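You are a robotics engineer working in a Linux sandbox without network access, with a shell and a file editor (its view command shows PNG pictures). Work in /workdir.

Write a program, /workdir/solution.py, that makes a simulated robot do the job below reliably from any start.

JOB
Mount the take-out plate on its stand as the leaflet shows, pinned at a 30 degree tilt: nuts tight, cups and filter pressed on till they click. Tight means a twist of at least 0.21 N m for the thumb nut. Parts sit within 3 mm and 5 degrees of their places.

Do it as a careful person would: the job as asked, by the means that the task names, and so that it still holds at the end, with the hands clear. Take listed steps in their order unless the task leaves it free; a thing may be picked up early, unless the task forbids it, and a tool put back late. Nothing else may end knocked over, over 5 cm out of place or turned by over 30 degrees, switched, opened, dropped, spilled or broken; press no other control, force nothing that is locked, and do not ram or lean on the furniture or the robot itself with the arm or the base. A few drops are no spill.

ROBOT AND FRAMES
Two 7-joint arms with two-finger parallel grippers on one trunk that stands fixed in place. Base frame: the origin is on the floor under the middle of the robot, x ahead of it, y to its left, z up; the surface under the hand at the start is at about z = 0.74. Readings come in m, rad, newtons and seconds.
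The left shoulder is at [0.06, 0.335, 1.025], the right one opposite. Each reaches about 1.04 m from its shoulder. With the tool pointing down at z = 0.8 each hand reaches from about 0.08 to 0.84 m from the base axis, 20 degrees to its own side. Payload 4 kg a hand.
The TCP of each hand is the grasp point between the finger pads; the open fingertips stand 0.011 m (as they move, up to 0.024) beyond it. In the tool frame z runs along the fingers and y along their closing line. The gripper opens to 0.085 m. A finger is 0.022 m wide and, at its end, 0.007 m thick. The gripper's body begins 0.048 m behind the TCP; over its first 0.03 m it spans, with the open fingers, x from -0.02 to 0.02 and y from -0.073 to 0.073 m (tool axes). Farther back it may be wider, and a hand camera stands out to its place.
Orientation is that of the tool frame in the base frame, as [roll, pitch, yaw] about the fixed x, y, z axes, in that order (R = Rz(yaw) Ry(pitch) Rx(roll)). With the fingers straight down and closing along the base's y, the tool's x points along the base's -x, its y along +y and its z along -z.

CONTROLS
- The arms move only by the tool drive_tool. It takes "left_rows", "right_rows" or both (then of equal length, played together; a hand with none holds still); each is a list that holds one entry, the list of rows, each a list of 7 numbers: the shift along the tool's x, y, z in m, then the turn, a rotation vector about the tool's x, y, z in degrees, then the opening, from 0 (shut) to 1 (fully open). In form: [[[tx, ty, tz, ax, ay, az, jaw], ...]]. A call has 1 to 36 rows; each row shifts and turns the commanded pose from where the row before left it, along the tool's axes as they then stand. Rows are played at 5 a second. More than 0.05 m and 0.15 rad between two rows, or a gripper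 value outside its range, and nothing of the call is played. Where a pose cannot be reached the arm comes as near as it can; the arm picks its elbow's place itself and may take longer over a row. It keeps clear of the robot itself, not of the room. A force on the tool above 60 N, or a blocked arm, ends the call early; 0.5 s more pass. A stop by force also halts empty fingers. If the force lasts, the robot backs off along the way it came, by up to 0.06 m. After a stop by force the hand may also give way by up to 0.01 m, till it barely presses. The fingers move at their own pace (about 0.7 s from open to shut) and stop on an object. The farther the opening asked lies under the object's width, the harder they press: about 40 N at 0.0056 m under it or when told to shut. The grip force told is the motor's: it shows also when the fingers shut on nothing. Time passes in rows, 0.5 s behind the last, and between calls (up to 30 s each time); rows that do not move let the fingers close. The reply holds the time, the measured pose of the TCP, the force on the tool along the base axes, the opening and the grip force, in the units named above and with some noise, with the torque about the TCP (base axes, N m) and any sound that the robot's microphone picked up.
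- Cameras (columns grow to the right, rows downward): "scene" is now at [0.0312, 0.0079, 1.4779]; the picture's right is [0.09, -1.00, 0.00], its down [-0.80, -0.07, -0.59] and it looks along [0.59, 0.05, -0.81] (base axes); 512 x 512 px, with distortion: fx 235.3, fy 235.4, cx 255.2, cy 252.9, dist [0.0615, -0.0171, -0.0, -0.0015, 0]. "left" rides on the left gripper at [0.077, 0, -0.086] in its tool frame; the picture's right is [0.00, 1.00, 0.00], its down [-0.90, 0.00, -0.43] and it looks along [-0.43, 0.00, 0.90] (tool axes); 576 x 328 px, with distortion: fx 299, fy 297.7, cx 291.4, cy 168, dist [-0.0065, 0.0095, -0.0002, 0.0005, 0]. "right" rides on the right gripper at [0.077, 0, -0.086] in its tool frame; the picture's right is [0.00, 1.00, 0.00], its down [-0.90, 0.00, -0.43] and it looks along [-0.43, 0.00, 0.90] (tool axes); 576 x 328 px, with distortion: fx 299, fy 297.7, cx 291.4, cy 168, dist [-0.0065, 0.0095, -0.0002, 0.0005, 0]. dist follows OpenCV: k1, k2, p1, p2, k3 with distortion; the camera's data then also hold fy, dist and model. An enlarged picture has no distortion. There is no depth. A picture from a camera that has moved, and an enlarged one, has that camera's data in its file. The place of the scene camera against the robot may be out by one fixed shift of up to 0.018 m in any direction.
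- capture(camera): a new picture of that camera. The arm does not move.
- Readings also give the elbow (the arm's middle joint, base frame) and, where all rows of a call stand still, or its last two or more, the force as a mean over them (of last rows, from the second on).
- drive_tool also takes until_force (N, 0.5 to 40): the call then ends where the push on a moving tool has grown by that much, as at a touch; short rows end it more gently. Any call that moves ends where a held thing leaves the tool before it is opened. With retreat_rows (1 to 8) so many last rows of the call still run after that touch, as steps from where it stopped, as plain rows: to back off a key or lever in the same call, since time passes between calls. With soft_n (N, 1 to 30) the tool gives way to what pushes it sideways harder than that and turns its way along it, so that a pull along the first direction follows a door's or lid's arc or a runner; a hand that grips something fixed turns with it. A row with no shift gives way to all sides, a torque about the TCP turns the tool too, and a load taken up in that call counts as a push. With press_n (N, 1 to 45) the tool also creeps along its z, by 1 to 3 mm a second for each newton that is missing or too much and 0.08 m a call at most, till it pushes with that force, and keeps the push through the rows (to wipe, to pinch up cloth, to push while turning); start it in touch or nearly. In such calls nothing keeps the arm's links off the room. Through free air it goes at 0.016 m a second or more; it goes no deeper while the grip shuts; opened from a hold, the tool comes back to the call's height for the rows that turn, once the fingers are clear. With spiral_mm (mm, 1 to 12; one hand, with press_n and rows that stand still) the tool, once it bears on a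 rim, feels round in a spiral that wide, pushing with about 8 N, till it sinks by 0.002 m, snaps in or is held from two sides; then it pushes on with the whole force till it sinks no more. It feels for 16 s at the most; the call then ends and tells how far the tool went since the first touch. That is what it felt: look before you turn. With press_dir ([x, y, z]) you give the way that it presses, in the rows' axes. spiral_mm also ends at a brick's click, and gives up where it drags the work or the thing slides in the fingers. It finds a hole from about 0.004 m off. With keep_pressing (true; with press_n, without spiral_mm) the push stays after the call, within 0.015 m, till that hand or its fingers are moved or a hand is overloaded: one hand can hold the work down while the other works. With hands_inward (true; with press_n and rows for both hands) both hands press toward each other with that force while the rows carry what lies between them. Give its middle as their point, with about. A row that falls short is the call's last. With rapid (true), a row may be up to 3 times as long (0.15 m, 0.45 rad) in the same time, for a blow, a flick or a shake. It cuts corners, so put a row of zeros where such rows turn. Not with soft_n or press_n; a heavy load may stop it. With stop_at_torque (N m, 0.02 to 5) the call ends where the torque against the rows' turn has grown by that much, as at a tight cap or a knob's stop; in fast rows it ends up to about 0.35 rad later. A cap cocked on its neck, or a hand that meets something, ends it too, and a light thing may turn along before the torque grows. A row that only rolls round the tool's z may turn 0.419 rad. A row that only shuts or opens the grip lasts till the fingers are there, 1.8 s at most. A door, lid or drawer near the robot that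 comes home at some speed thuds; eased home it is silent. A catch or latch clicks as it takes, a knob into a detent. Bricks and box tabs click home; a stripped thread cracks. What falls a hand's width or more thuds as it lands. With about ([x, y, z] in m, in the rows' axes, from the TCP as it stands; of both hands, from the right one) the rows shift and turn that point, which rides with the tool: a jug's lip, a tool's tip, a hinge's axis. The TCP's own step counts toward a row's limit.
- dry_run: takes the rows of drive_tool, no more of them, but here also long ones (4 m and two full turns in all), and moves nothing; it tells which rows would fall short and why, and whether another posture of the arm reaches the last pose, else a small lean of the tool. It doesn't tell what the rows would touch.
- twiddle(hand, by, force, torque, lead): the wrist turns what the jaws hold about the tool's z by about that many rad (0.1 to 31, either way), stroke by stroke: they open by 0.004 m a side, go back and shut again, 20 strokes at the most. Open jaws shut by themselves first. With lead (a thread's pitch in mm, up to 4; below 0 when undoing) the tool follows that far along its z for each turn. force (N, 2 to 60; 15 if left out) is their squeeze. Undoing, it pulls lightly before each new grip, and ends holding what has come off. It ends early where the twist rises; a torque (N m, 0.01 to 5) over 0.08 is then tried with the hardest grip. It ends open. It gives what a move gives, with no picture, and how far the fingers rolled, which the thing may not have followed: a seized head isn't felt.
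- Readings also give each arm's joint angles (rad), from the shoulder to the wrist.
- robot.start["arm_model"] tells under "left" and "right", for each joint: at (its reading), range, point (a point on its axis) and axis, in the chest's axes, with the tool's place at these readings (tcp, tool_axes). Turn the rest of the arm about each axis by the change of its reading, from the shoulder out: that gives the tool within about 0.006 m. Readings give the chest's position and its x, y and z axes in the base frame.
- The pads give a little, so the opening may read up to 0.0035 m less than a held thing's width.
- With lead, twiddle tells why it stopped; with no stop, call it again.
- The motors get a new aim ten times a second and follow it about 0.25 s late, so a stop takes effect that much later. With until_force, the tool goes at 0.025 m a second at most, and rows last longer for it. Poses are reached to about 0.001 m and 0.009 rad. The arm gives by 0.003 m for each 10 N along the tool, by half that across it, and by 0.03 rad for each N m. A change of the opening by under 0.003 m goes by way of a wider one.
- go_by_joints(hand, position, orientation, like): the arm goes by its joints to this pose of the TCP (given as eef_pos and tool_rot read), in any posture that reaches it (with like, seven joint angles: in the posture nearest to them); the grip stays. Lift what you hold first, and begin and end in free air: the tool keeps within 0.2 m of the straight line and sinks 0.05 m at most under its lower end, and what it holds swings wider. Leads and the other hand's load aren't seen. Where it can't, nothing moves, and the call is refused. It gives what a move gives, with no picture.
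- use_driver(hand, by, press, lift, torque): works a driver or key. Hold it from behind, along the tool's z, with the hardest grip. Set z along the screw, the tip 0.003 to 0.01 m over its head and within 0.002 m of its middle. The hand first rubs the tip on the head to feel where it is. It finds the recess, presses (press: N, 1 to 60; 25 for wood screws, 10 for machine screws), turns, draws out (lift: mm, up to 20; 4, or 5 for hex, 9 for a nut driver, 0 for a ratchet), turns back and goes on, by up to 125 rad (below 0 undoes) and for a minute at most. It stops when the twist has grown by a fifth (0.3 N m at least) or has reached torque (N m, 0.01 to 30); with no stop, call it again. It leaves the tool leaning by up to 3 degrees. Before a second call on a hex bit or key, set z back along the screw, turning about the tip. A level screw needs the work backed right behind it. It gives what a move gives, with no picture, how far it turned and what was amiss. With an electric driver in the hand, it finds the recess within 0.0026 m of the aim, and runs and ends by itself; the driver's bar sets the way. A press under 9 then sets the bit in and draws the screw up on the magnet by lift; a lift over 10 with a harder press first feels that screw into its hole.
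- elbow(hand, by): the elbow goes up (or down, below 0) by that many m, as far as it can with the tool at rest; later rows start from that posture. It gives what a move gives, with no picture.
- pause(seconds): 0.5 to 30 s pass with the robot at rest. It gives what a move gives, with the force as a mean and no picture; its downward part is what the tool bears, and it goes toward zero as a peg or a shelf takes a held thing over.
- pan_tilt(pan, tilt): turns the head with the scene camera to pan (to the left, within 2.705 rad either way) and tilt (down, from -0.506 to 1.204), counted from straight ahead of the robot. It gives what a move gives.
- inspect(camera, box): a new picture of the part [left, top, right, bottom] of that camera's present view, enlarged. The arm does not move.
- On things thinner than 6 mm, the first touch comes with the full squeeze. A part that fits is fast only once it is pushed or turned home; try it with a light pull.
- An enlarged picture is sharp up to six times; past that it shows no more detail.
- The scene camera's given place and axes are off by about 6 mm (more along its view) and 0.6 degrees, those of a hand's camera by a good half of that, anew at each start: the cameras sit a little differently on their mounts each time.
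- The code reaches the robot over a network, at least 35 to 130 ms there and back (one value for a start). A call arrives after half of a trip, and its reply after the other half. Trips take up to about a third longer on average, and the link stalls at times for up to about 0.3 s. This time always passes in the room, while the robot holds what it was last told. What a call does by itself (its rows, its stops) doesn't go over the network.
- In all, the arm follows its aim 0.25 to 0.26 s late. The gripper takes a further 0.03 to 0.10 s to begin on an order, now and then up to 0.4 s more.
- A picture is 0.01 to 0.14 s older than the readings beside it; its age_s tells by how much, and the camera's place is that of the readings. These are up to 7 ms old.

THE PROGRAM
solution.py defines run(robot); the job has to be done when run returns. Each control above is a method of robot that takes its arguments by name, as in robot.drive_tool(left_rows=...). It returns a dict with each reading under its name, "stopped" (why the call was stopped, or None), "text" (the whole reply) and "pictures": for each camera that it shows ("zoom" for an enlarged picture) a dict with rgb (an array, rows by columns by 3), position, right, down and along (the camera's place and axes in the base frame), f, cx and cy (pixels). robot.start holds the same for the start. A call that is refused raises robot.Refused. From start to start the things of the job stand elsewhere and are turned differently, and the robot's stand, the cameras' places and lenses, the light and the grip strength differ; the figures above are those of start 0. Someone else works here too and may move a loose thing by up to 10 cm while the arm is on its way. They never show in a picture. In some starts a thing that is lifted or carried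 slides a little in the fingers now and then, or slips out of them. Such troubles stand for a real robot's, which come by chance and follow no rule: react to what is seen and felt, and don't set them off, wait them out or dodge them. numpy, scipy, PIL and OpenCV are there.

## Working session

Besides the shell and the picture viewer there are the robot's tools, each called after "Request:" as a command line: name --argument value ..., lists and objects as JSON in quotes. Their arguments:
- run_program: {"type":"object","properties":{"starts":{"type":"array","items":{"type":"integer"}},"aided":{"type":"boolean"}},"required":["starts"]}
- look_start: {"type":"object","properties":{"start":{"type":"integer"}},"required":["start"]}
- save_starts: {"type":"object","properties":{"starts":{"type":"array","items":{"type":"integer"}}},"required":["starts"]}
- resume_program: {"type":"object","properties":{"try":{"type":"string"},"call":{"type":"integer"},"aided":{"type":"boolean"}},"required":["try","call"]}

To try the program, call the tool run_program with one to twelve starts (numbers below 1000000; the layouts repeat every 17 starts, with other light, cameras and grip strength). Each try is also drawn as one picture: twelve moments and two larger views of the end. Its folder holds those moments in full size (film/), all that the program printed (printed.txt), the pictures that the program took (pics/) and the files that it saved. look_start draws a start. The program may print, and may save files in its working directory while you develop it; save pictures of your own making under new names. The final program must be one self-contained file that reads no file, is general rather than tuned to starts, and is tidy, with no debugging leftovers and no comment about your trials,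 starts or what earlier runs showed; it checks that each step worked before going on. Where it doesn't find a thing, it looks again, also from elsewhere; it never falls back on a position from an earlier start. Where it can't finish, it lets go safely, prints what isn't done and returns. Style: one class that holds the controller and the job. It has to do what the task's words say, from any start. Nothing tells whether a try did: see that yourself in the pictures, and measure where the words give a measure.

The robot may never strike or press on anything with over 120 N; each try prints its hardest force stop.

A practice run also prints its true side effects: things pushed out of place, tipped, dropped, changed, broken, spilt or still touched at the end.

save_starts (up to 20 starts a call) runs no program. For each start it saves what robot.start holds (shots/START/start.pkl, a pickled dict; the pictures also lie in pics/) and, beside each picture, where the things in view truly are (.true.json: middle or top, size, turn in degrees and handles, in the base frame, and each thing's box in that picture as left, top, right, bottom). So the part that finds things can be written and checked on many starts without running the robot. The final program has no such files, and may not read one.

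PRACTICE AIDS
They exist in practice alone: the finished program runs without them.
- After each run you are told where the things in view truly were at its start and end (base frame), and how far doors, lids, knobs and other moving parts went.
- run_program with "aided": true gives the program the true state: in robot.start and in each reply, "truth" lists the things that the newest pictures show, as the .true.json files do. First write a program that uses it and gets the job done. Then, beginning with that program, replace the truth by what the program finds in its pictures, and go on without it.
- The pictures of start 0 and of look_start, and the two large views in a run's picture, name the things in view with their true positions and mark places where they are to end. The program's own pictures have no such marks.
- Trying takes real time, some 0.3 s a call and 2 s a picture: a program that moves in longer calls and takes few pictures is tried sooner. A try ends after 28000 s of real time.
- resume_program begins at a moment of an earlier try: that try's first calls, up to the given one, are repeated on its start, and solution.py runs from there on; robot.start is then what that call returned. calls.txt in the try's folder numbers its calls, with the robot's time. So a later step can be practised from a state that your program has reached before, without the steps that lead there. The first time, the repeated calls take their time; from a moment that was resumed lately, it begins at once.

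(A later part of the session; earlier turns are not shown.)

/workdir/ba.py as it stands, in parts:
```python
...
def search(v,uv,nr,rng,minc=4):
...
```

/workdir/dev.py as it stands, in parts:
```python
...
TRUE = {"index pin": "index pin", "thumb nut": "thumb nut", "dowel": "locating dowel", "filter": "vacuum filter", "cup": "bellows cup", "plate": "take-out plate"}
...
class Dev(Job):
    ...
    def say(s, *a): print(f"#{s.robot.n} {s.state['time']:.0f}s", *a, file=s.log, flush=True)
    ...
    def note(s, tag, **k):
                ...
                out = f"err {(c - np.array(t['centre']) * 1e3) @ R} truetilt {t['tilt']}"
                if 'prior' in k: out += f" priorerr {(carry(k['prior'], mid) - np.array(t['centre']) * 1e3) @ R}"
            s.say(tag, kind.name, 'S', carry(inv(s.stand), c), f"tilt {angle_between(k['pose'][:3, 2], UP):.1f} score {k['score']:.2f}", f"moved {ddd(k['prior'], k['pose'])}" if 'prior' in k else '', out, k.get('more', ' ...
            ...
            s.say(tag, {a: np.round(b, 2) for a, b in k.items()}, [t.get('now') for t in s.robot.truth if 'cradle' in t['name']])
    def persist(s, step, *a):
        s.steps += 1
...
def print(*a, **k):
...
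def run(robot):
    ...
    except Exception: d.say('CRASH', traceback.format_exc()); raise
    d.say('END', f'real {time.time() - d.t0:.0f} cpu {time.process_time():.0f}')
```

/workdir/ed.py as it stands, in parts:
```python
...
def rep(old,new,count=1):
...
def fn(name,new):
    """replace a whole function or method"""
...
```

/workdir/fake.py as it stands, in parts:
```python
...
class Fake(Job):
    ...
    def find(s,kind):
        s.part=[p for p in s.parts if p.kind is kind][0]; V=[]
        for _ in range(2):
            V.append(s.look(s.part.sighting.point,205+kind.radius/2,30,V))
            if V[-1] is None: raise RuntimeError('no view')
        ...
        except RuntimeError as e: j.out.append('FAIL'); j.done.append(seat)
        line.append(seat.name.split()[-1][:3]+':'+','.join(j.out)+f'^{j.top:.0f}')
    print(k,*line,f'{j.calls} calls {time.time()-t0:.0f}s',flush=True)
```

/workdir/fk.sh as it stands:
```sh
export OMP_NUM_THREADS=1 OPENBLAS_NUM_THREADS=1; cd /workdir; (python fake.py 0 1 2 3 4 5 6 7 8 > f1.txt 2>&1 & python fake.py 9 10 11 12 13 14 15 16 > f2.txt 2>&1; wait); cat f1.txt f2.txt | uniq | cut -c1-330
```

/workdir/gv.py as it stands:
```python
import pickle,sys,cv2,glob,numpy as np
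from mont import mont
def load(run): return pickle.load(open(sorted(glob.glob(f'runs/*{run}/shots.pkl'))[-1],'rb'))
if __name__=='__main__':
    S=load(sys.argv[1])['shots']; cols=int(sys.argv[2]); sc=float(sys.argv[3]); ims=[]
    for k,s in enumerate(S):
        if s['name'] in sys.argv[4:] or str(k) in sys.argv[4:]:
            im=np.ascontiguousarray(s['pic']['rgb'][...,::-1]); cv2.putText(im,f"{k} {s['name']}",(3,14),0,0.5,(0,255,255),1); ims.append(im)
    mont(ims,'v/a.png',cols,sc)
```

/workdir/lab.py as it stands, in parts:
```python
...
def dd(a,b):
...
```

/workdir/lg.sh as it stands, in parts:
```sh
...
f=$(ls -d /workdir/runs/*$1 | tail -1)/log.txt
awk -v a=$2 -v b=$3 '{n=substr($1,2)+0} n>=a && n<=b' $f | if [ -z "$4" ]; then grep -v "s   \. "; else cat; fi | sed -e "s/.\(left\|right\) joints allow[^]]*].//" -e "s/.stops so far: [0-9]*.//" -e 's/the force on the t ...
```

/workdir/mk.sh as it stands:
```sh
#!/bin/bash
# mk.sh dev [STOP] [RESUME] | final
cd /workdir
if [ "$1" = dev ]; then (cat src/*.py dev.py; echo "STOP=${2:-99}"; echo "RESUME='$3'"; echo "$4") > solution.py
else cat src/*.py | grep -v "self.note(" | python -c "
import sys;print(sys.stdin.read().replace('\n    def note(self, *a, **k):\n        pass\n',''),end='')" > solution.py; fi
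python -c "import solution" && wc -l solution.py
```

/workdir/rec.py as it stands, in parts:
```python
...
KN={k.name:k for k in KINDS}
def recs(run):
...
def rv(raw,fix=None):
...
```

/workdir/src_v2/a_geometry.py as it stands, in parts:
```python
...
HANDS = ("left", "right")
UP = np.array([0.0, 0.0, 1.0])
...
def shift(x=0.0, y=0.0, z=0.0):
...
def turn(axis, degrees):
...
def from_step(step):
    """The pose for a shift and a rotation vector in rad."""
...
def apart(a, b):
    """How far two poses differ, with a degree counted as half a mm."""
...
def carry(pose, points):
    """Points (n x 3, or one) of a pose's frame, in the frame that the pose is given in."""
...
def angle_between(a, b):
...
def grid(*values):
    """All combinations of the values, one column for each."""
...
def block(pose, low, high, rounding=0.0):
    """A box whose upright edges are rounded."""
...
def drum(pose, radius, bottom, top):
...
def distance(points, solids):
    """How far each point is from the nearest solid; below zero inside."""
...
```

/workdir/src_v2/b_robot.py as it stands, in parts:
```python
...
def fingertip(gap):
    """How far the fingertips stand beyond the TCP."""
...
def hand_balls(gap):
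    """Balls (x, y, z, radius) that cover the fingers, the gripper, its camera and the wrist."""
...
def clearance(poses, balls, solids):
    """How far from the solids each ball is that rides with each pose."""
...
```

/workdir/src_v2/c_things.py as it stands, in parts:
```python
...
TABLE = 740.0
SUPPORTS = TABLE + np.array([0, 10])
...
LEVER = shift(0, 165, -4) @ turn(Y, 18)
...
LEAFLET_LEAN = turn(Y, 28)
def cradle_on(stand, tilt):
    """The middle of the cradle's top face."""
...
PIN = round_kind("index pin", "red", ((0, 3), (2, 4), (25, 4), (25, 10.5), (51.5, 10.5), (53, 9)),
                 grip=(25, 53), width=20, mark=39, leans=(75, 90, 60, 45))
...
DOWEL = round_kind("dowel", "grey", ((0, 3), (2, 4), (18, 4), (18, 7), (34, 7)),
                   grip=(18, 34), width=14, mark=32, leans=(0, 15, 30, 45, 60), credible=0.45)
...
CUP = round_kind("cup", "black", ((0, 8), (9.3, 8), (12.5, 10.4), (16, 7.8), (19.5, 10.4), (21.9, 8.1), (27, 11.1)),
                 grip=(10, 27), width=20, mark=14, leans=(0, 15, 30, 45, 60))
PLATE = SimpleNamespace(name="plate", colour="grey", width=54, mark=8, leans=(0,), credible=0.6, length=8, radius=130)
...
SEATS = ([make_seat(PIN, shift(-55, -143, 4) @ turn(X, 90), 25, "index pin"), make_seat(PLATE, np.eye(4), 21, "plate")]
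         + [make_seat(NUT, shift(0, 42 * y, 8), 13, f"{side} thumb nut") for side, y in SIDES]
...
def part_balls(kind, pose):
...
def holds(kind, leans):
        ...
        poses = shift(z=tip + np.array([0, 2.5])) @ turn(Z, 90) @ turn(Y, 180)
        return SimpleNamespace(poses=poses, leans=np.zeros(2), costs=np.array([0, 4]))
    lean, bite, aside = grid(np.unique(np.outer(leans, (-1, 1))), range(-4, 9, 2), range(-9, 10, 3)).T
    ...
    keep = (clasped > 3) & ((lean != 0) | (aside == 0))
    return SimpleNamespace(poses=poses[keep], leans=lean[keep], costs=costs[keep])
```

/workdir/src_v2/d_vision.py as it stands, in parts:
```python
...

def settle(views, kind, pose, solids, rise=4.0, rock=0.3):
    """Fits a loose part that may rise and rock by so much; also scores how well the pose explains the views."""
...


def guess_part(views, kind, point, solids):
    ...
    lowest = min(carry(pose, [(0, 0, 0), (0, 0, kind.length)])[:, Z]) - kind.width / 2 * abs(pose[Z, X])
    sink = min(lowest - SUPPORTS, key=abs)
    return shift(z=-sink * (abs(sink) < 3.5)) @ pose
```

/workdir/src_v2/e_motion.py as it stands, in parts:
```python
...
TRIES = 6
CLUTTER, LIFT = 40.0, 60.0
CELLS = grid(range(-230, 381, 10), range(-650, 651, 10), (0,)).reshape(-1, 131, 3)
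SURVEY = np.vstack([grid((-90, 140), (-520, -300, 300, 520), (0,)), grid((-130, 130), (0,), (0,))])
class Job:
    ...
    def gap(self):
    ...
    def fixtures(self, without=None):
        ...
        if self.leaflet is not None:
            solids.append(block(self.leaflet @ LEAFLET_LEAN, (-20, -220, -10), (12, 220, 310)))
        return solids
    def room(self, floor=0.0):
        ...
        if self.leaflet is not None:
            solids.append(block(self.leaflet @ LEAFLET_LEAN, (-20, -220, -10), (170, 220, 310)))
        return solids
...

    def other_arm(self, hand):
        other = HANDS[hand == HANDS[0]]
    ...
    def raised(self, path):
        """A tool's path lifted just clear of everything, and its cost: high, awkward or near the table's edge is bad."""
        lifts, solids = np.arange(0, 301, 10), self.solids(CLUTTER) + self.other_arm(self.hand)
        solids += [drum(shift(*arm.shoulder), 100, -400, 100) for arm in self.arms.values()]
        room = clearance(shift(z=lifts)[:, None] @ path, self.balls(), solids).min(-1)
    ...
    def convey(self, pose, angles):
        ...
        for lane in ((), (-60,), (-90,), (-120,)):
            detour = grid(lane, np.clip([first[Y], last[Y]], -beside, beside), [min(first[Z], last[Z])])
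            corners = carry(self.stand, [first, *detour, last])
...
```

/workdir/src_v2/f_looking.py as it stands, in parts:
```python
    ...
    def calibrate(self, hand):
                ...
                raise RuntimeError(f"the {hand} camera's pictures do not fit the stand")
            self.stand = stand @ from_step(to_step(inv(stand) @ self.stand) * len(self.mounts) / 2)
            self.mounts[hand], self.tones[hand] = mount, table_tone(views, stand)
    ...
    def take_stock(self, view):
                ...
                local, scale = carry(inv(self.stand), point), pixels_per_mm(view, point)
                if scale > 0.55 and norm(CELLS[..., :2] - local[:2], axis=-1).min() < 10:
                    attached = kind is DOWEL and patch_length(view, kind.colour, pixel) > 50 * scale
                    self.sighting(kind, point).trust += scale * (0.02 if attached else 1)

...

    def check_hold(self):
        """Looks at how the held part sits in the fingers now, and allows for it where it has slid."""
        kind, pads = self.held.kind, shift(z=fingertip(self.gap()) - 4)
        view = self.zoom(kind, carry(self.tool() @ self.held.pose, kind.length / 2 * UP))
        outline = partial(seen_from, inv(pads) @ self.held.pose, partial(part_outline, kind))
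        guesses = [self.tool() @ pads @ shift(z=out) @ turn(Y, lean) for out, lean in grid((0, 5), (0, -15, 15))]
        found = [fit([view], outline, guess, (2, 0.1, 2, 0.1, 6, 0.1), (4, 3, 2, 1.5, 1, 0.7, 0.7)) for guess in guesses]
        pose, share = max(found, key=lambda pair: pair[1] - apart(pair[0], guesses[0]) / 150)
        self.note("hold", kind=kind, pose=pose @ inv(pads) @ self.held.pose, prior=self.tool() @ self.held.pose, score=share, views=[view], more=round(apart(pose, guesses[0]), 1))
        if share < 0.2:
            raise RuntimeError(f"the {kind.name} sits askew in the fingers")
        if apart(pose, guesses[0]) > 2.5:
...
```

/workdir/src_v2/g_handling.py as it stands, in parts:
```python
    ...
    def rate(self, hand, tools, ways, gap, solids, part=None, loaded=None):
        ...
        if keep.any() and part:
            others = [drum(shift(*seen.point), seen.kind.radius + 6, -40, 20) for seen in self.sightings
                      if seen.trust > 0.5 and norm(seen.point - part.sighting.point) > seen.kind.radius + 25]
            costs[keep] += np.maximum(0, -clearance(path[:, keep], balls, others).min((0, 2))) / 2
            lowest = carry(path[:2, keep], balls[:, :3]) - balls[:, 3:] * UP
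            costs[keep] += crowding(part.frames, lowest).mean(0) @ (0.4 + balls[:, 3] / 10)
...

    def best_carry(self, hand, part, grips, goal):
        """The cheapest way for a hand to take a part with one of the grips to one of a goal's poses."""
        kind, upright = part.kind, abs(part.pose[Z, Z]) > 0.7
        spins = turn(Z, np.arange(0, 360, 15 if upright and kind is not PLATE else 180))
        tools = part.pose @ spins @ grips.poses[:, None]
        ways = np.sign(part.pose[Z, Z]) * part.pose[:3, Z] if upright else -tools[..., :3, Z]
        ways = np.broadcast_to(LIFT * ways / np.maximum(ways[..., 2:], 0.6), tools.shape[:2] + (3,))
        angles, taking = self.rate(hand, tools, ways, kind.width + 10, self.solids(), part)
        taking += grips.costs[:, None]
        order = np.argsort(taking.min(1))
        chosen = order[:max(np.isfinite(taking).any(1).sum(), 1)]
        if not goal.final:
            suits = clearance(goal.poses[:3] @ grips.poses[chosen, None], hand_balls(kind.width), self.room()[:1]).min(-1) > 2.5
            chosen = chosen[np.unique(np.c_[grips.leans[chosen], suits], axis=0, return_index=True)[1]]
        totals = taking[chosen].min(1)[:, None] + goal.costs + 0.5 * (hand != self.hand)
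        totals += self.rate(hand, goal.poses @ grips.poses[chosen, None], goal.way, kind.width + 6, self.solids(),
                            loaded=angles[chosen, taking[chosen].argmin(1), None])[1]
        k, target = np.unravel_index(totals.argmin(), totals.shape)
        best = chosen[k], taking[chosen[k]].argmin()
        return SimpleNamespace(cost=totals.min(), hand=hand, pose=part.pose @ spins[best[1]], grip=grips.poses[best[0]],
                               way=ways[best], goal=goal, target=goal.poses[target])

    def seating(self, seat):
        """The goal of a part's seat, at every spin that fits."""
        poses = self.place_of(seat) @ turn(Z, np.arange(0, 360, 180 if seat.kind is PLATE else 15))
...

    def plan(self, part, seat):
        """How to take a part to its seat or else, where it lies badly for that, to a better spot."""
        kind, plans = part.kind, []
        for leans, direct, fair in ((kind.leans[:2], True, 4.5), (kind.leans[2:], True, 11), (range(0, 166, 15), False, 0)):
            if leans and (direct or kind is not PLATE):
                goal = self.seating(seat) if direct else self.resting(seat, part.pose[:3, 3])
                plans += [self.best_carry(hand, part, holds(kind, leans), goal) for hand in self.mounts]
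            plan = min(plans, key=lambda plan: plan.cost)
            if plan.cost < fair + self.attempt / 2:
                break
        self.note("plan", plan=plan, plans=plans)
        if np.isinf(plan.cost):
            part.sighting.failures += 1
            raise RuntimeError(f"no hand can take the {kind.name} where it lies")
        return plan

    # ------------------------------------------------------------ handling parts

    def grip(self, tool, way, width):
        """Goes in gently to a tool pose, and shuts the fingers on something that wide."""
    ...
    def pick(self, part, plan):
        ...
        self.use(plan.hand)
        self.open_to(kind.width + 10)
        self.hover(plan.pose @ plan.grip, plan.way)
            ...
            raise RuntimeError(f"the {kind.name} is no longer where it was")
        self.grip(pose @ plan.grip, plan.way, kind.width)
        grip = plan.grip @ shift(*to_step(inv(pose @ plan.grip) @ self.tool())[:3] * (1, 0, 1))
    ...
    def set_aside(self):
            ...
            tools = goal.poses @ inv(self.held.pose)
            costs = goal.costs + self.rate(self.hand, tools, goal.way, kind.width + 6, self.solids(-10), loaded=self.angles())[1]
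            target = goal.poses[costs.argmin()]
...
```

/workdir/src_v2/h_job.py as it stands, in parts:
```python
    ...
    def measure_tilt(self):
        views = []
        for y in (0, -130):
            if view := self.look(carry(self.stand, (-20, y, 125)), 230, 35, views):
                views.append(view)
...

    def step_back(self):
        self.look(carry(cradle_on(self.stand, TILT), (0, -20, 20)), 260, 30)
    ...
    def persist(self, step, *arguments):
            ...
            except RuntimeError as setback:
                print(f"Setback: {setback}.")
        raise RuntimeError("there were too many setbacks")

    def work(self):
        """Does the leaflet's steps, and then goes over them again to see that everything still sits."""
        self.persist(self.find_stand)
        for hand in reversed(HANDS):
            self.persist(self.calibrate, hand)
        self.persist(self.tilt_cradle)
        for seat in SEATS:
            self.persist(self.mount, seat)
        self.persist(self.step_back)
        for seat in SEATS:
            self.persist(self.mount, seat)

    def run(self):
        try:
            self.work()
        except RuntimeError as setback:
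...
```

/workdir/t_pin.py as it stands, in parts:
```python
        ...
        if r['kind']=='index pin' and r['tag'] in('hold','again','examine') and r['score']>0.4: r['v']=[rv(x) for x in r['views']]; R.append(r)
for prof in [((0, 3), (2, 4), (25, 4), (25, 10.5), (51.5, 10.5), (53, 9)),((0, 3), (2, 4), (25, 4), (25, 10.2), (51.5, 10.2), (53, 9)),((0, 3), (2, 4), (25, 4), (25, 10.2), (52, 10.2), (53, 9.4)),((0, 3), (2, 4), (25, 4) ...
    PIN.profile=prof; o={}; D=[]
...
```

```bash
cd /workdir && python - <<'E'
from ed import *
rep('(25, 10.5), (51.5, 10.5), (53, 9))','(25, 10.2), (51.5, 10.2), (53, 8.6))')
fn('check_hold','''
    def check_hold(self):
        """Looks at how the held part sits in the fingers now, and allows for it where it has slid."""
        kind, believed = self.held.kind, self.tool() @ self.held.pose
        view = self.zoom(kind, carry(believed, kind.length / 2 * UP))
        pose, share = fit_held(view, kind, believed, self.tool() @ shift(z=fingertip(self.gap()) - 4))
        self.note("hold", kind=kind, pose=pose, prior=believed, score=share, views=[view])
        self.held.pose = inv(self.tool()) @ pose
        if share < 0.22 or angle_between(pose[:3, Z], believed[:3, Z]) > 25:
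            raise RuntimeError(f"the {kind.name} sits askew in the fingers")
''')
rep('''def settle(views''','''def fit_held(view, kind, pose, pads):
    """Fits a part that may have slid or turned between the pads, as far as one picture can show that."""
    pivot = pads @ turn(Y, -angle_between(pads[:3, Z], (pads - view.camera)[:3, 3]))
    outline = partial(seen_from, inv(pivot) @ pose, partial(part_outline, kind))
    found = [fit([view], outline, guess, (2, 0.1, 0.2, 0.1, 6, 0.1), (4, 3, 2, 1.5, 1, 0.7, 0.7))
             for guess in pivot @ np.vstack([shift(x=[0, -3, 3]), turn(Y, [-35, -15, 15, 35])])]
    slid, share = max(found, key=lambda pair: pair[1] - apart(pair[0], pivot) / 150)
    unmoved = fit([view], outline, pivot, (0.2, 0.1, 0.2, 0.1, 0.4, 0.1), (1, 0.7, 0.7))[1]
    return (slid @ inv(pivot) @ pose, share) if share > unmoved + 0.1 else (pose, unmoved)


def settle(views''')
E
cat > t_hold.py <<'E'
from rec import *
rows=[]
for run in sorted(sum([glob.glob(f'runs/{p}*/rec.pkl') for p in sys.argv[1:]],[])):
    run=run.split('/')[1]
    for r in recs(run):
        if r['tag']=='hold' and 'true' in r and not (run=='013_start0' and 460<r['views'][0]['n']<510):
            raw=r['views'][0]; v=rv(raw); k=KN[r['kind']]
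            P,sh=fit_held(v,k,r['prior'],raw['tool']@shift(z=fingertip(raw['gap'])-4)); d=dd(r['prior'],P)
            mid=(0,0,11 if k is PLATE else k.length/2); t=np.array(r['true']['centre'])*1e3; R=raw['tool'][:3,:3]
            e=(carry(P,mid)-t)@R; pe=(carry(r['prior'],mid)-t)@R; dt=r['true']['tilt']-angle_between(r['prior'][:3,2],UP)
            ap=norm(d*(1,1,1,.5,.5,.5)); rows.append((ap,sh))
            if ap>0.1 or sh<0.33 or abs(dt)>4 : print(run,raw['n'],k.name,f'{sh:.2f} ap {ap:.1f}',d[[0,2,4]].round(1),'err',e[::2].round(1),'prior',pe[::2].round(1),f'dtilt {dt:.0f}')
print(len(rows),np.percentile(rows,(5,50,90),axis=0))
E
python t_hold.py 013 016
```

```text
013_start0 73 index pin 0.28 ap 0.0 [ 0.  0. -0.] err [-0.7 -0.6] prior [-0.7 -0.6] dtilt 0
013_start0 458 cup 0.53 ap 10.7 [  5.1   1.3 -18.6] err [0.2 0.8] prior [-0.4  1.7] dtilt 19
013_start11 55 index pin 0.47 ap 6.9 [ 5.7 -0.3 -7.9] err [1.3 2.5] prior [1.9 0.4] dtilt 0
013_start11 102 index pin 0.41 ap 0.9 [ 0.1 -0.8 -0.9] err [ 2.  -4.4] prior [ 2.7 -4.1] dtilt -6
013_start11 126 index pin 0.52 ap 5.4 [ 4.8  1.  -4.7] err [ 1.4 -0.8] prior [-0.2 -3.1] dtilt -4
013_start11 276 dowel 0.51 ap 2.2 [-0.2  0.2  0.1] err [ 0.1 -0. ] prior [-0.2  0.1] dtilt 3
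013_start2 56 index pin 0.62 ap 2.1 [ 1.8  0.1 -2.1] err [-0.4  0.1] prior [-0.8 -0.7] dtilt -2
013_start2 80 index pin 0.54 ap 7.5 [ 6.6  1.5 -6.5] err [-0.4 -0.7] prior [-2.5 -3.8] dtilt -8
013_start5 124 index pin 0.54 ap 1.9 [-1.6 -0.6  1.5] err [ 0.6 -1.3] prior [ 1.2 -0.4] dtilt 0
013_start5 146 index pin 0.51 ap 1.7 [-1.5 -0.5  1.6] err [ 1.  -0.7] prior [1.5 0.1] dtilt -0
013_start5 170 index pin 0.56 ap 3.6 [ 2.9 -0.8 -3.8] err [0.6 1.5] prior [1.4 0.3] dtilt -0
013_start7 78 index pin 0.57 ap 6.1 [ 5.  -0.4 -6.9] err [0.7 1.4] prior [ 1.3 -0.4] dtilt 0
013_start7 120 index pin 0.59 ap 1.8 [ 1.4 -0.  -2.2] err [1.3 0. ] prior [ 1.3 -0.4] dtilt -0
016_start0 55 index pin 0.49 ap 0.8 [-0.1 -0.6  1. ] err [-0.9  0.8] prior [-0.2  1.1] dtilt -0
016_start0 369 cup 0.29 ap 0.0 [0. 0. 0.] err [-0.6 -1. ] prior [-0.6 -1. ] dtilt -0
016_start1 71 index pin 0.56 ap 0.8 [ 0.1 -0.7  0.7] err [ 0.1 -0.4] prior [ 0.9 -0.2] dtilt 0
016_start1 99 plate 0.32 ap 0.0 [ 0.  0. -0.] err [2.1 0.2] prior [2.1 0.2] dtilt -0
016_start1 272 cup 0.55 ap 1.0 [-0.6 -0.6 -0.8] err [1.2 0.4] prior [ 0.4 -0.2] dtilt 0
016_start1 295 cup 0.52 ap 0.9 [ 0.6  0.7 -0.5] err [-0.3  3.5] prior [0.4 4.1] dtilt -1
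016_start1 569 cup 0.38 ap 20.4 [ 11.6   4.1 -32.5] err [-9.7  3. ] prior [-6.  6.] dtilt 89
016_start1 577 cup 0.35 ap 8.7 [  5.2   0.7 -13.8] err [-8.6  3.8] prior [-7.   5.1] dtilt 75
016_start2 54 index pin 0.60 ap 3.9 [-3.3  0.4  3.9] err [-0.4  1.1] prior [-1.1 -0.3] dtilt -4
016_start2 262 cup 0.51 ap 0.7 [0.6 0.3 0.7] err [-0.8 -0.1] prior [-0.2  0.4] dtilt -1
016_start5 138 thumb nut 0.76 ap 0.4 [-0.   0.1 -0.9] err [0.2 0.8] prior [0.  0.8] dtilt -0
016_start5 257 cup 0.56 ap 1.1 [ 0.8  0.7 -0.6] err [ 0.8 -1. ] prior [ 1.6 -0.5] dtilt -0
016_start7 148 thumb nut 0.38 ap 4.8 [-3.  -2.3  5.9] err [-3.5 -0.9] prior [-6.2 -2.6] dtilt 63
133 [[0.   0.35]
 [0.   0.54]
 [1.8  0.66]]
```

```bash
cd /workdir && python - <<'E'
from ed import *
rep('share > unmoved + 0.1 ','share > unmoved + 0.15 ')
# tilt views
rep('''        for y in (0, -130):
            if view := self.look(carry(self.stand, (-20, y, 125)), 230, 35, views):''','''        for _ in range(2):
            if view := self.look(carry(cradle_on(self.stand, self.tilt) @ LEVER, 120 * UP), 220, 45, views):''')
# table extent, leaflet mask
rep('CELLS = grid(range(-230, 381, 10), range(-650, 651, 10), (0,)).reshape(-1, 131, 3)','CELLS = grid(range(-220, 381, 10), range(-640, 641, 10), (0,)).reshape(-1, 129, 3)')
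rep('''                if scale > 0.55 and norm(CELLS[..., :2] - local[:2], axis=-1).min() < 10:
                    attached = kind is DOWEL and patch_length(view, kind.colour, pixel) > 50 * scale
''','''                if scale > 0.55 and norm(CELLS[..., :2] - local[:2], axis=-1).min() < 10:
                    attached = kind in (DOWEL, CUP) and patch_length(view, kind.colour, pixel) > 7.2 * kind.radius * scale
''')
rep('solids.append(block(self.leaflet @ LEAFLET_LEAN, (-20, -220, -10), (12, 220, 310)))','solids.append(block(self.leaflet @ LEAFLET_LEAN, (-4, -216, 4), (12, 216, 305)))')
rep('solids.append(block(self.leaflet @ LEAFLET_LEAN, (-20, -220, -10), (170, 220, 310)))','solids.append(block(self.leaflet @ LEAFLET_LEAN, (-8, -220, -10), (170, 220, 310)))')
rep('''            self.stand = stand @ from_step(''','''            self.leaflet = shift(*(stand - self.stand)[:3, 3]) @ self.leaflet
            self.stand = stand @ from_step(''')
# supports
rep('''    sink = min(lowest - SUPPORTS, key=abs)''','''    on_base = distance(np.r_[point[:2], TABLE + 1], solids[:1]) < 0
    sink = lowest - TABLE - 12 if on_base else min(lowest - SUPPORTS, key=abs)''')
# holds
rep('return SimpleNamespace(poses=poses, leans=np.zeros(2), costs=np.array([0, 4]))','return SimpleNamespace(poses=poses, leans=np.zeros(2), costs=np.array([0, 4]), width=kind.width)')
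rep('''    return SimpleNamespace(poses=poses[keep], leans=lean[keep], costs=costs[keep])
''','''    return SimpleNamespace(poses=poses[keep], leans=lean[keep], costs=costs[keep], width=kind.width)


def end_holds(kind):
    """Ways to hold a lying part between its two ends, for when there is no room for a finger at its side."""
    lean, side, bite, aside = grid(range(-60, 61, 15), (-90, 90), (3, 5, 8), (-7, 0, 7)).T
    poses = (shift(z=kind.length / 2) @ turn(Z, lean) @ turn(Y, 90) @ turn(Z, side)
             @ shift(aside, 0, bite - fingertip(kind.length)))
    return SimpleNamespace(poses=poses, leans=lean, costs=16 - bite / 2 + abs(aside) / 5, width=kind.length)
''')
fn('best_carry','''
    def best_carry(self, hand, part, grips, goal):
        """The cheapest way for a hand to take a part with one of the grips to one of a goal's poses."""
        kind, upright = part.kind, abs(part.pose[Z, Z]) > 0.7
        spins = turn(Z, np.arange(0, 360, 15 if upright and kind is not PLATE else 180))
        tools = part.pose @ spins @ grips.poses[:, None]
        pegged = part.pose[Z, Z] > 0.7 and (kind is DOWEL or abs(part.pose[Z, 3] - SUPPORTS[1]) < 1)
        ways = part.pose[:3, Z] if pegged else -tools[..., :3, Z]
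        ways = np.broadcast_to(LIFT * ways / np.maximum(ways[..., 2:], 0.6), tools.shape[:2] + (3,))
        angles, taking = self.rate(hand, tools, ways, grips.width + 10, self.solids(), part)
        taking += grips.costs[:, None]
        order = np.argsort(taking.min(1))
        chosen = order[:max(np.isfinite(taking).any(1).sum(), 1)]
        if not goal.final:
            suits = clearance(goal.poses[:3] @ grips.poses[chosen, None], hand_balls(grips.width), self.room()[:1]).min(-1) > 2.5
            chosen = chosen[np.unique(np.c_[grips.leans[chosen], suits], axis=0, return_index=True)[1]]
        totals = taking[chosen].min(1)[:, None] + goal.costs + 0.5 * (hand != self.hand)
        totals += self.rate(hand, goal.poses @ grips.poses[chosen, None], goal.way, grips.width + 6, self.solids(),
                            loaded=angles[chosen, taking[chosen].argmin(1), None])[1]
        k, target = np.unravel_index(totals.argmin(), totals.shape)
        best = chosen[k], taking[chosen[k]].argmin()
        return SimpleNamespace(cost=totals.min(), hand=hand, pose=part.pose @ spins[best[1]], grip=grips.poses[best[0]],
                               width=grips.width, way=ways[best], goal=goal, target=goal.poses[target])
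''')
rep('''            others = [drum(shift(*seen.point), seen.kind.radius + 6, -40, 20) for seen in self.sightings
                      if seen.trust > 0.5 and norm(seen.point - part.sighting.point) > seen.kind.radius + 25]
            costs[keep] += np.maximum(0, -clearance(path[:, keep], balls, others).min((0, 2))) / 2
''','''            lifts = shift(*np.multiply.outer(np.linspace(0.2, 1, 5), ways[keep]).T)
            costs[keep] += np.where(clearance(lifts, part_balls(part.kind, part.pose), solids[4:]).min((1, 2)) > -3, 0, np.inf)
            costs[keep] += np.maximum(0, -clearance(path[:, keep], balls, self.litter(part.sighting.point)).min((0, 2))) / 2
''')
rep('solids[4:]).min((1, 2))','self.fixtures()[1:]).min((1, 2))')
rep('''            lifts = shift(*np.multiply.outer(np.linspace(0.2, 1, 5), ways[keep]).T)
            costs[keep] += np.where(clearance(lifts, part_balls(part.kind, part.pose), self.fixtures()[1:]).min((1, 2)) > -3, 0, np.inf)
''','''            lifts = shift(*np.multiply.outer(np.linspace(0, 1, 6), ways[keep]).T)
            room = clearance(lifts, part_balls(part.kind, part.pose), self.fixtures()[1:]).min(-1)
            costs[keep] += np.where(room.min(1) > min(3, room[0, 0] - 1), 0, np.inf)
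''')
rep('''    def other_arm(self''','''    def litter(self, but):
        """The room that the loose parts take up, but for one at a point."""
        return [drum(shift(*seen.point[:2], TABLE), seen.kind.radius + 8, 0, CLUTTER) for seen in self.sightings
                if seen.trust > 0.3 and norm(seen.point - but) > seen.kind.radius + 25]

    def other_arm(self''')
rep('''        lifts, solids = np.arange(0, 301, 10), self.solids(CLUTTER) + self.other_arm(self.hand)
''','''        lifts = np.arange(0, 301, 10)
        solids = self.solids(TRAYS) + self.litter(self.held.origin[:3, 3]) + self.other_arm(self.hand)
''')
rep('CLUTTER, LIFT = 40.0, 60.0','TRAYS, CLUTTER, LIFT = 16.0, 40.0, 60.0')
rep('[min(first[Z], last[Z])])','[TRAYS])')
fn('plan','''
    def plan(self, part, seat):
        """How to take a part to its seat or else, where it lies badly for that, to a better spot."""
        kind, plans = part.kind, []
        stages = [(holds(kind, kind.leans[:2]), True, 4.5)]
        stages += [(holds(kind, kind.leans[2:]), True, 11)] if kind.leans[2:] else []
        stages += [(holds(kind, range(0, 166, 15)), False, 24), (end_holds(kind), False, 0)] if kind is not PLATE else []
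        for grips, direct, fair in stages:
            goal = self.seating(seat) if direct else self.resting(seat, part.pose[:3, 3])
            plans += [self.best_carry(hand, part, grips, goal) for hand in self.mounts]
            plan = min(plans, key=lambda plan: plan.cost)
            if plan.cost < fair + self.attempt / 2:
                break
        self.note("plan", plan=plan, plans=plans)
        if np.isinf(plan.cost):
            part.sighting.failures += 1
            raise RuntimeError(f"no hand can take the {kind.name} where it lies")
        return plan
''')
rep('self.open_to(kind.width + 10)','self.open_to(plan.width + 10)')
rep('self.grip(pose @ plan.grip, plan.way, kind.width)','self.grip(pose @ plan.grip, plan.way, plan.width)')
rep('tools, goal.way, kind.width + 6, self.solids(-10)','tools, goal.way, self.gap() + 6, self.solids(-10)')
rep('''    def step_back(self):''','''    def press_pin(self):
        """Pushes the pin fully home with an edge of the shut fingertips, and feels that its knob ends where it should."""
        place = self.place_of(SEATS[0])
        spin, lean = grid(range(0, 360, 15), (-60, -45, 45, 60)).T
        tools = place @ shift(z=PIN.length) @ turn(Z, spin) @ turn(Y, 180 - lean) @ shift(11 * np.sign(lean), 0, -fingertip(0))
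        way, solids = 50 * place[:3, Z], self.room() + self.fixtures(SEATS[0])
        costs = {hand: self.rate(hand, tools, way, 0, solids)[1] + (hand != self.hand) for hand in self.mounts}
        self.use(min(costs, key=lambda hand: costs[hand].min()))
        tool = tools[costs[self.hand].argmin()]
        self.hover(tool, way)
        self.open_to(0)
        self.way_out = way
        self.slide(shift(*way / 4) @ tool, 4, until_force=10)
        touched = self.slide(shift(*-way / 6) @ tool, 1, until_force=8 + 4 * self.attempt)
        self.note("in", home=tool)
        proud = (self.tool() - tool)[:3, 3] @ place[:3, Z]
        self.let_go()
        if not touched or proud > 2:
            raise RuntimeError("the index pin is not fully home")

    def step_back(self):''')
fn('work','''
    def work(self):
        """Does the leaflet's steps, and then goes over them again to see that everything still sits."""
        self.persist(self.find_stand)
        for hand in reversed(HANDS):
            self.persist(self.calibrate, hand)
        self.persist(self.tilt_cradle)
        for seat in SEATS:
            self.persist(self.mount, seat)
            if seat is SEATS[0] or seat is SEATS[-1]:
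                self.persist(self.press_pin)
        self.persist(self.step_back)
        for seat in SEATS[1:]:
            self.persist(self.mount, seat)
''')
E
python - <<'E'
exec(open('/workdir/lab.py').read())
for lean in (-60,60):
    T=shift(z=53)@turn(Y,180-lean)@shift(11*np.sign(lean),0,-fingertip(0)); print(carry(T,[(11,0,fingertip(0)),(-11,0,fingertip(0)),(0,0,0)]))
from gv import load
for k in (0,1,2):
  for t in load(f'011_start{k}')['things']:
    if t['name'] in ('cup board','plate rest','dowel holder'): print(t['name'],t['size'],t['centre'])
E
```

```text
[[ 0.    0.   53.  ]
 [11.    0.   33.95]
 [26.49  0.   55.59]]
[[-11.     0.    33.95]
 [  0.     0.    53.  ]
 [-26.49   0.    55.59]]
plate rest [0.206, 0.09, 0.012] [0.504, 0.343, 0.746]
dowel holder [0.1, 0.04, 0.024] [0.66, -0.35, 0.752]
cup board [0.17, 0.12, 0.018] [0.653, 0.327, 0.749]
plate rest [0.206, 0.09, 0.012] [0.435, 0.33, 0.746]
cup board [0.17, 0.12, 0.018] [0.605, 0.32, 0.749]
dowel holder [0.1, 0.04, 0.024] [0.61, -0.35, 0.752]
plate rest [0.206, 0.09, 0.012] [0.607, -0.17, 0.746]
dowel holder [0.1, 0.04, 0.024] [0.29, -0.785, 0.752]
cup board [0.17, 0.12, 0.018] [0.76, -0.308, 0.749]
```

```bash
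cd /workdir && python - <<'E'
from ed import *
rep('shift(11 * np.sign(lean), 0,','shift(-11 * np.sign(lean), 0,')
rep('TRAYS, CLUTTER, LIFT = 16.0','TRAYS, CLUTTER, LIFT = 20.0')
s=open('fake.py').read()
s=s.replace("        line.append(seat.name","        if seat in (SEATS[0],) and 0 or seat is SEATS[0] or seat is SEATS[-1]:\n            j.width=0\n            try: j.press_pin()\n            except RuntimeError as e: j.out.append('P'+j.hand[0] if 'fully' in str(e) else str(e))\n        line.append(seat.name").replace("seat in (SEATS[0],) and 0 or ","")
open('fake.py','w').write(s)
E
./fk.sh
```

```text
0 pin:r3/75,Pr^70 pla:l3/0^149 nut:r2/0^149 nut:r1/0^149 dow:r3/0^137 dow:r3/0^137 fil:r1/0^150 cup:l2/0^186 cup:l10/45^132 cup:l2/15^167 cup:l1/0^150 cup:l9/45^222 cup:l1/0,Pr^167 222 calls 29s
1 pin:r3/75,Pr^70 pla:l3/0^149 nut:r2/0^149 nut:r2/0^149 dow:r3/0^137 dow:r4/0^137 fil:r1/0^150 cup:l2/0^150 cup:l2/0^132 cup:l2/15^167 cup:l1/0^150 cup:l1/0^132 cup:l1/0,Pr^167 221 calls 30s
2 pin:r3/75,Pr^70 pla:r3/0^212 nut:r2/0^149 nut:r3/0^149 dow:r4/0^137 dow:r5/0^137 fil:r2/15^150 cup:r2/0^167 cup:r3/15^209 cup:r4/30^167 cup:r3/15^150 cup:r3/15^132 cup:r3/15,Pr^167 209 calls 27s
3 pin:l3/90,Pr^70 pla:l3/0^149 nut:r3/0^149 nut:r2/0^149 dow:r3/0^137 dow:r4/0^137 fil:r2/15^150 cup:l3/0^162 cup:l2/15^132 cup:l2/15^167 cup:l1/0^150 cup:l2/0^132 cup:l1/0,Pr^167 220 calls 26s
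4 pin:r3/75,Pr^70 pla:r3/0^149 nut:r2/0^149 nut:r9/15R,r2/0^149 dow:r4/0^137 dow:r4/0^137 fil:r1/0^150 cup:l2/15^192 cup:l2/15^132 cup:l2/15^167 cup:l1/0^150 cup:l2/0^132 cup:l1/0,Pr^167 229 calls 33s
5 pin:l3/75,Pl^70 pla:l4/0^210 nut:l11/30R,l3/0^149 nut:l2/0^149 dow:l5/0^137 dow:l3/0^137 fil:l2/15^150 cup:l2/15^153 cup:l4/15^132 cup:l2/15^167 cup:l1/0^150 cup:l2/0^196 cup:l1/0,Pl^167 228 calls 34s
6 pin:r3/75,Pr^70 pla:l3/0^149 nut:r2/0^149 nut:r2/0^149 dow:r4/0^137 dow:r4/0^137 fil:r2/15^150 cup:l2/0^150 cup:l2/15^132 cup:l2/15^167 cup:l1/0^150 cup:l2/0^132 cup:l1/0,Pr^167 219 calls 31s
7 pin:l3/75,Pl^70 pla:l2/0^200 nut:r2/0^149 nut:r11/30R,r1/0^149 dow:r5/15^137 dow:r3/0^137 fil:r1/0^150 cup:l2/0^150 cup:l2/15^132 cup:l8/30^219 cup:l1/0^150 cup:l2/15^132 cup:l1/0,Pl^167 232 calls 34s
8 pin:l3/75,Pr^70 pla:r3/0^149 nut:r3/0^149 nut:l2/0^149 dow:l4/0^137 dow:r5/0,SHORT15[-0.6 0.4 -0.7 2.4 0.7 0.4 -0.3]^137 fil:r2/0^150 cup:r2/15^150 cup:r2/15^132 cup:r2/15^167 cup:r2/15^150 cup:l3/15^132 cup:l2/0,Pr^196 218 calls 30s
9 pin:r3/75,Pr^70 pla:l3/0^210 nut:r2/0^149 nut:r1/0^149 dow:r4/0^137 dow:r3/0^137 fil:r1/0^150 cup:l2/15^154 cup:l2/15^173 cup:l2/15^167 cup:l1/0^150 cup:l2/15^132 cup:l1/0,Pl^167 220 calls 31s
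10 pin:r3/75,Pr^70 pla:l3/0^149 nut:r2/0^149 nut:r2/0^149 dow:r3/0^137 dow:r3/0^137 fil:r1/0^150 cup:r2/15^150 cup:l2/0^171 cup:l2/15^167 cup:l1/0^150 cup:l21/90R,l10/45,SHORT10[-0.3 0.7 -0.2 2.4 -0.3 -0.8 -0.2]^132 cup:l1/0,Pr^167 239 calls 31s
11 pin:l4/75,Pr^73 pla:l3/0^149 nut:r2/0^149 nut:r1/0^149 dow:r3/0^137 dow:r3/0^137 fil:r1/0^150 cup:l2/0^150 cup:l2/0^132 cup:l8/30^168 cup:l32/150R,l8/45^150 cup:l1/0^132 cup:l1/0,Pr^167 239 calls 29s
12 pin:r3/75,Pr^70 pla:l3/0^149 nut:r2/0^149 nut:r7/0^149 dow:r4/0^139 dow:r4/0^137 fil:r1/0^150 cup:l2/0^166 cup:l2/15^132 cup:l2/15^167 cup:l1/0^150 cup:l15/60R,l2/0^132 cup:l7/60,Pr^169 237 calls 30s
13 pin:r3/75,Pr^70 pla:r3/0^149 nut:r3/0^149 nut:r10/15R,r3/0^149 dow:r4/0^137 dow:r5/0^147 fil:r2/0^150 cup:r2/0^150 cup:r2/15^132 cup:r7/60^167 cup:r3/15^150 cup:r3/30^143 cup:r2/15,Pr^167 220 calls 33s
14 pin:l3/75,Pr^70 pla:l3/0^200 nut:l13/45R,l2/0^149 nut:l9/15R,l2/0^149 dow:l5/15^137 dow:l3/0^137 fil:l4/30^150 cup:l2/0^197 cup:l2/15^132 cup:l2/15^167 cup:l1/0^150 cup:l2/0^132 cup:l1/0,Pr^167 247 calls 37s
15 pin:r3/75,Pr^70 pla:l3/0^149 nut:r2/0^149 nut:r2/0^149 dow:r3/0^137 dow:r3/0^137 fil:r1/0^150 cup:l2/0^172 cup:l2/0^132 cup:l2/15^167 cup:l1/0^150 cup:l1/0^132 cup:l1/0,Pr^167 222 calls 31s
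16 pin:r3/75,Pr^70 pla:l3/0^149 nut:r2/0^149 nut:r2/0^149 dow:r3/0^137 dow:r3/0^137 fil:r1/0^150 cup:l20/90R,l9/45^150 cup:l3/15^132 cup:l2/15^167 cup:l1/0^150 cup:l3/30^132 cup:l1/0,Pr^167 234 calls 32s
```

```bash
cd /workdir && python - <<'E'
s=open('dev.py').read()
s=s.replace("""    d.say('END',""","""    d.robot.capture(camera='scene'); C = [t for t in d.robot.truth if 'cradle' in t['name']]
    if C:
        S = shift(C[0]['pivot'][0] * 1e3, C[0]['pivot'][1] * 1e3, 740) @ turn(Z, 45 * round(np.degrees(np.arctan2(d.stand[1, 0], d.stand[0, 0])) / 45)); out = []
        for seat in SEATS:
            c = carry(cradle_on(S, 30) @ seat.pose, (0, 0, 11 if seat.kind is PLATE else seat.kind.length / 2)); T = [t for t in d.robot.truth if t['name'] == TRUE[seat.kind.name]]
            t = min(T, key=lambda t: norm(np.array(t['centre']) * 1e3 - c), default=None)
            out.append(f"{seat.name.split()[-1][:3]} {norm(np.array(t['centre']) * 1e3 - c):.1f}/{t['tilt']}" if t else 'unseen')
        d.say('FINAL', C[0]['now'], *out)
    d.say('END',""")
s=s.replace("""    def persist(s, step""","""    def recover(s):
        if s.held and s.gap() < 3 and s.robot.truth:
            s.robot.capture(camera='scene'); s.say('LOST', [(carry(inv(s.stand), np.array(t['centre']) * 1e3), t['tilt']) for t in s.robot.truth if t['name'] == TRUE[s.held.kind.name] and not 26 < t['tilt'] < 34])
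        super().recover()
    def persist(s, step""")
open('dev.py','w').write(s)
E
cat > an.sh <<'E'
#!/bin/bash
# an.sh 017 : compact summary
cd /workdir
python - "$@" <<'P'
import sys,glob,re,numpy as np
for f in sorted(glob.glob(f'runs/{sys.argv[1]}*/log.txt'),key=lambda f:int(re.search(r'start(\d+)',f)[1])):
    print('==',f[5:-8],open(f[:-7]+'printed.txt').read().strip()[-150:].replace('\n',' | ')); step=''; P=[]
    for l in open(f):
        l=re.sub(r' +',' ',l.strip()).replace('[ ','[').replace(' ]',']').replace('np.float64',''); w=l.split(' ')
        if len(w)<3: continue
        g=lambda k: np.array(re.search(k+r' \[([^\]]*)\]',l)[1].split(),float)
        show=w[2] in('Setback:','FINAL','CRASH','END','LOST') and 'slipped' not in l
        if w[2]=='!': l=l.split('] ')[0]+']'; show=True
        if w[2]=='STEP': step=w[4]
        if w[2]=='tilt': P.append(re.search(r'\(([\d.-]+)',l)[1])
        if w[2]=='in' and step=='press_pin': P.append(str(g('in')[[0,2]]))
        if w[2]=='END': l+=' '+' '.join(P)
        if ' err ' in l and w[2] in('hold','again'):
            dt=abs(float(re.search(r' tilt (\S+)',l)[1])-float(re.search(r'truetilt (\S+)',l)[1]))
            show=np.linalg.norm(g(' err'))>2.6 or dt>4 or np.linalg.norm(g('priorerr'))>2.6
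        if show: print(' ',l[:200])
P
E
chmod +x an.sh; ./mk.sh dev
```

```text
1655 solution.py
```

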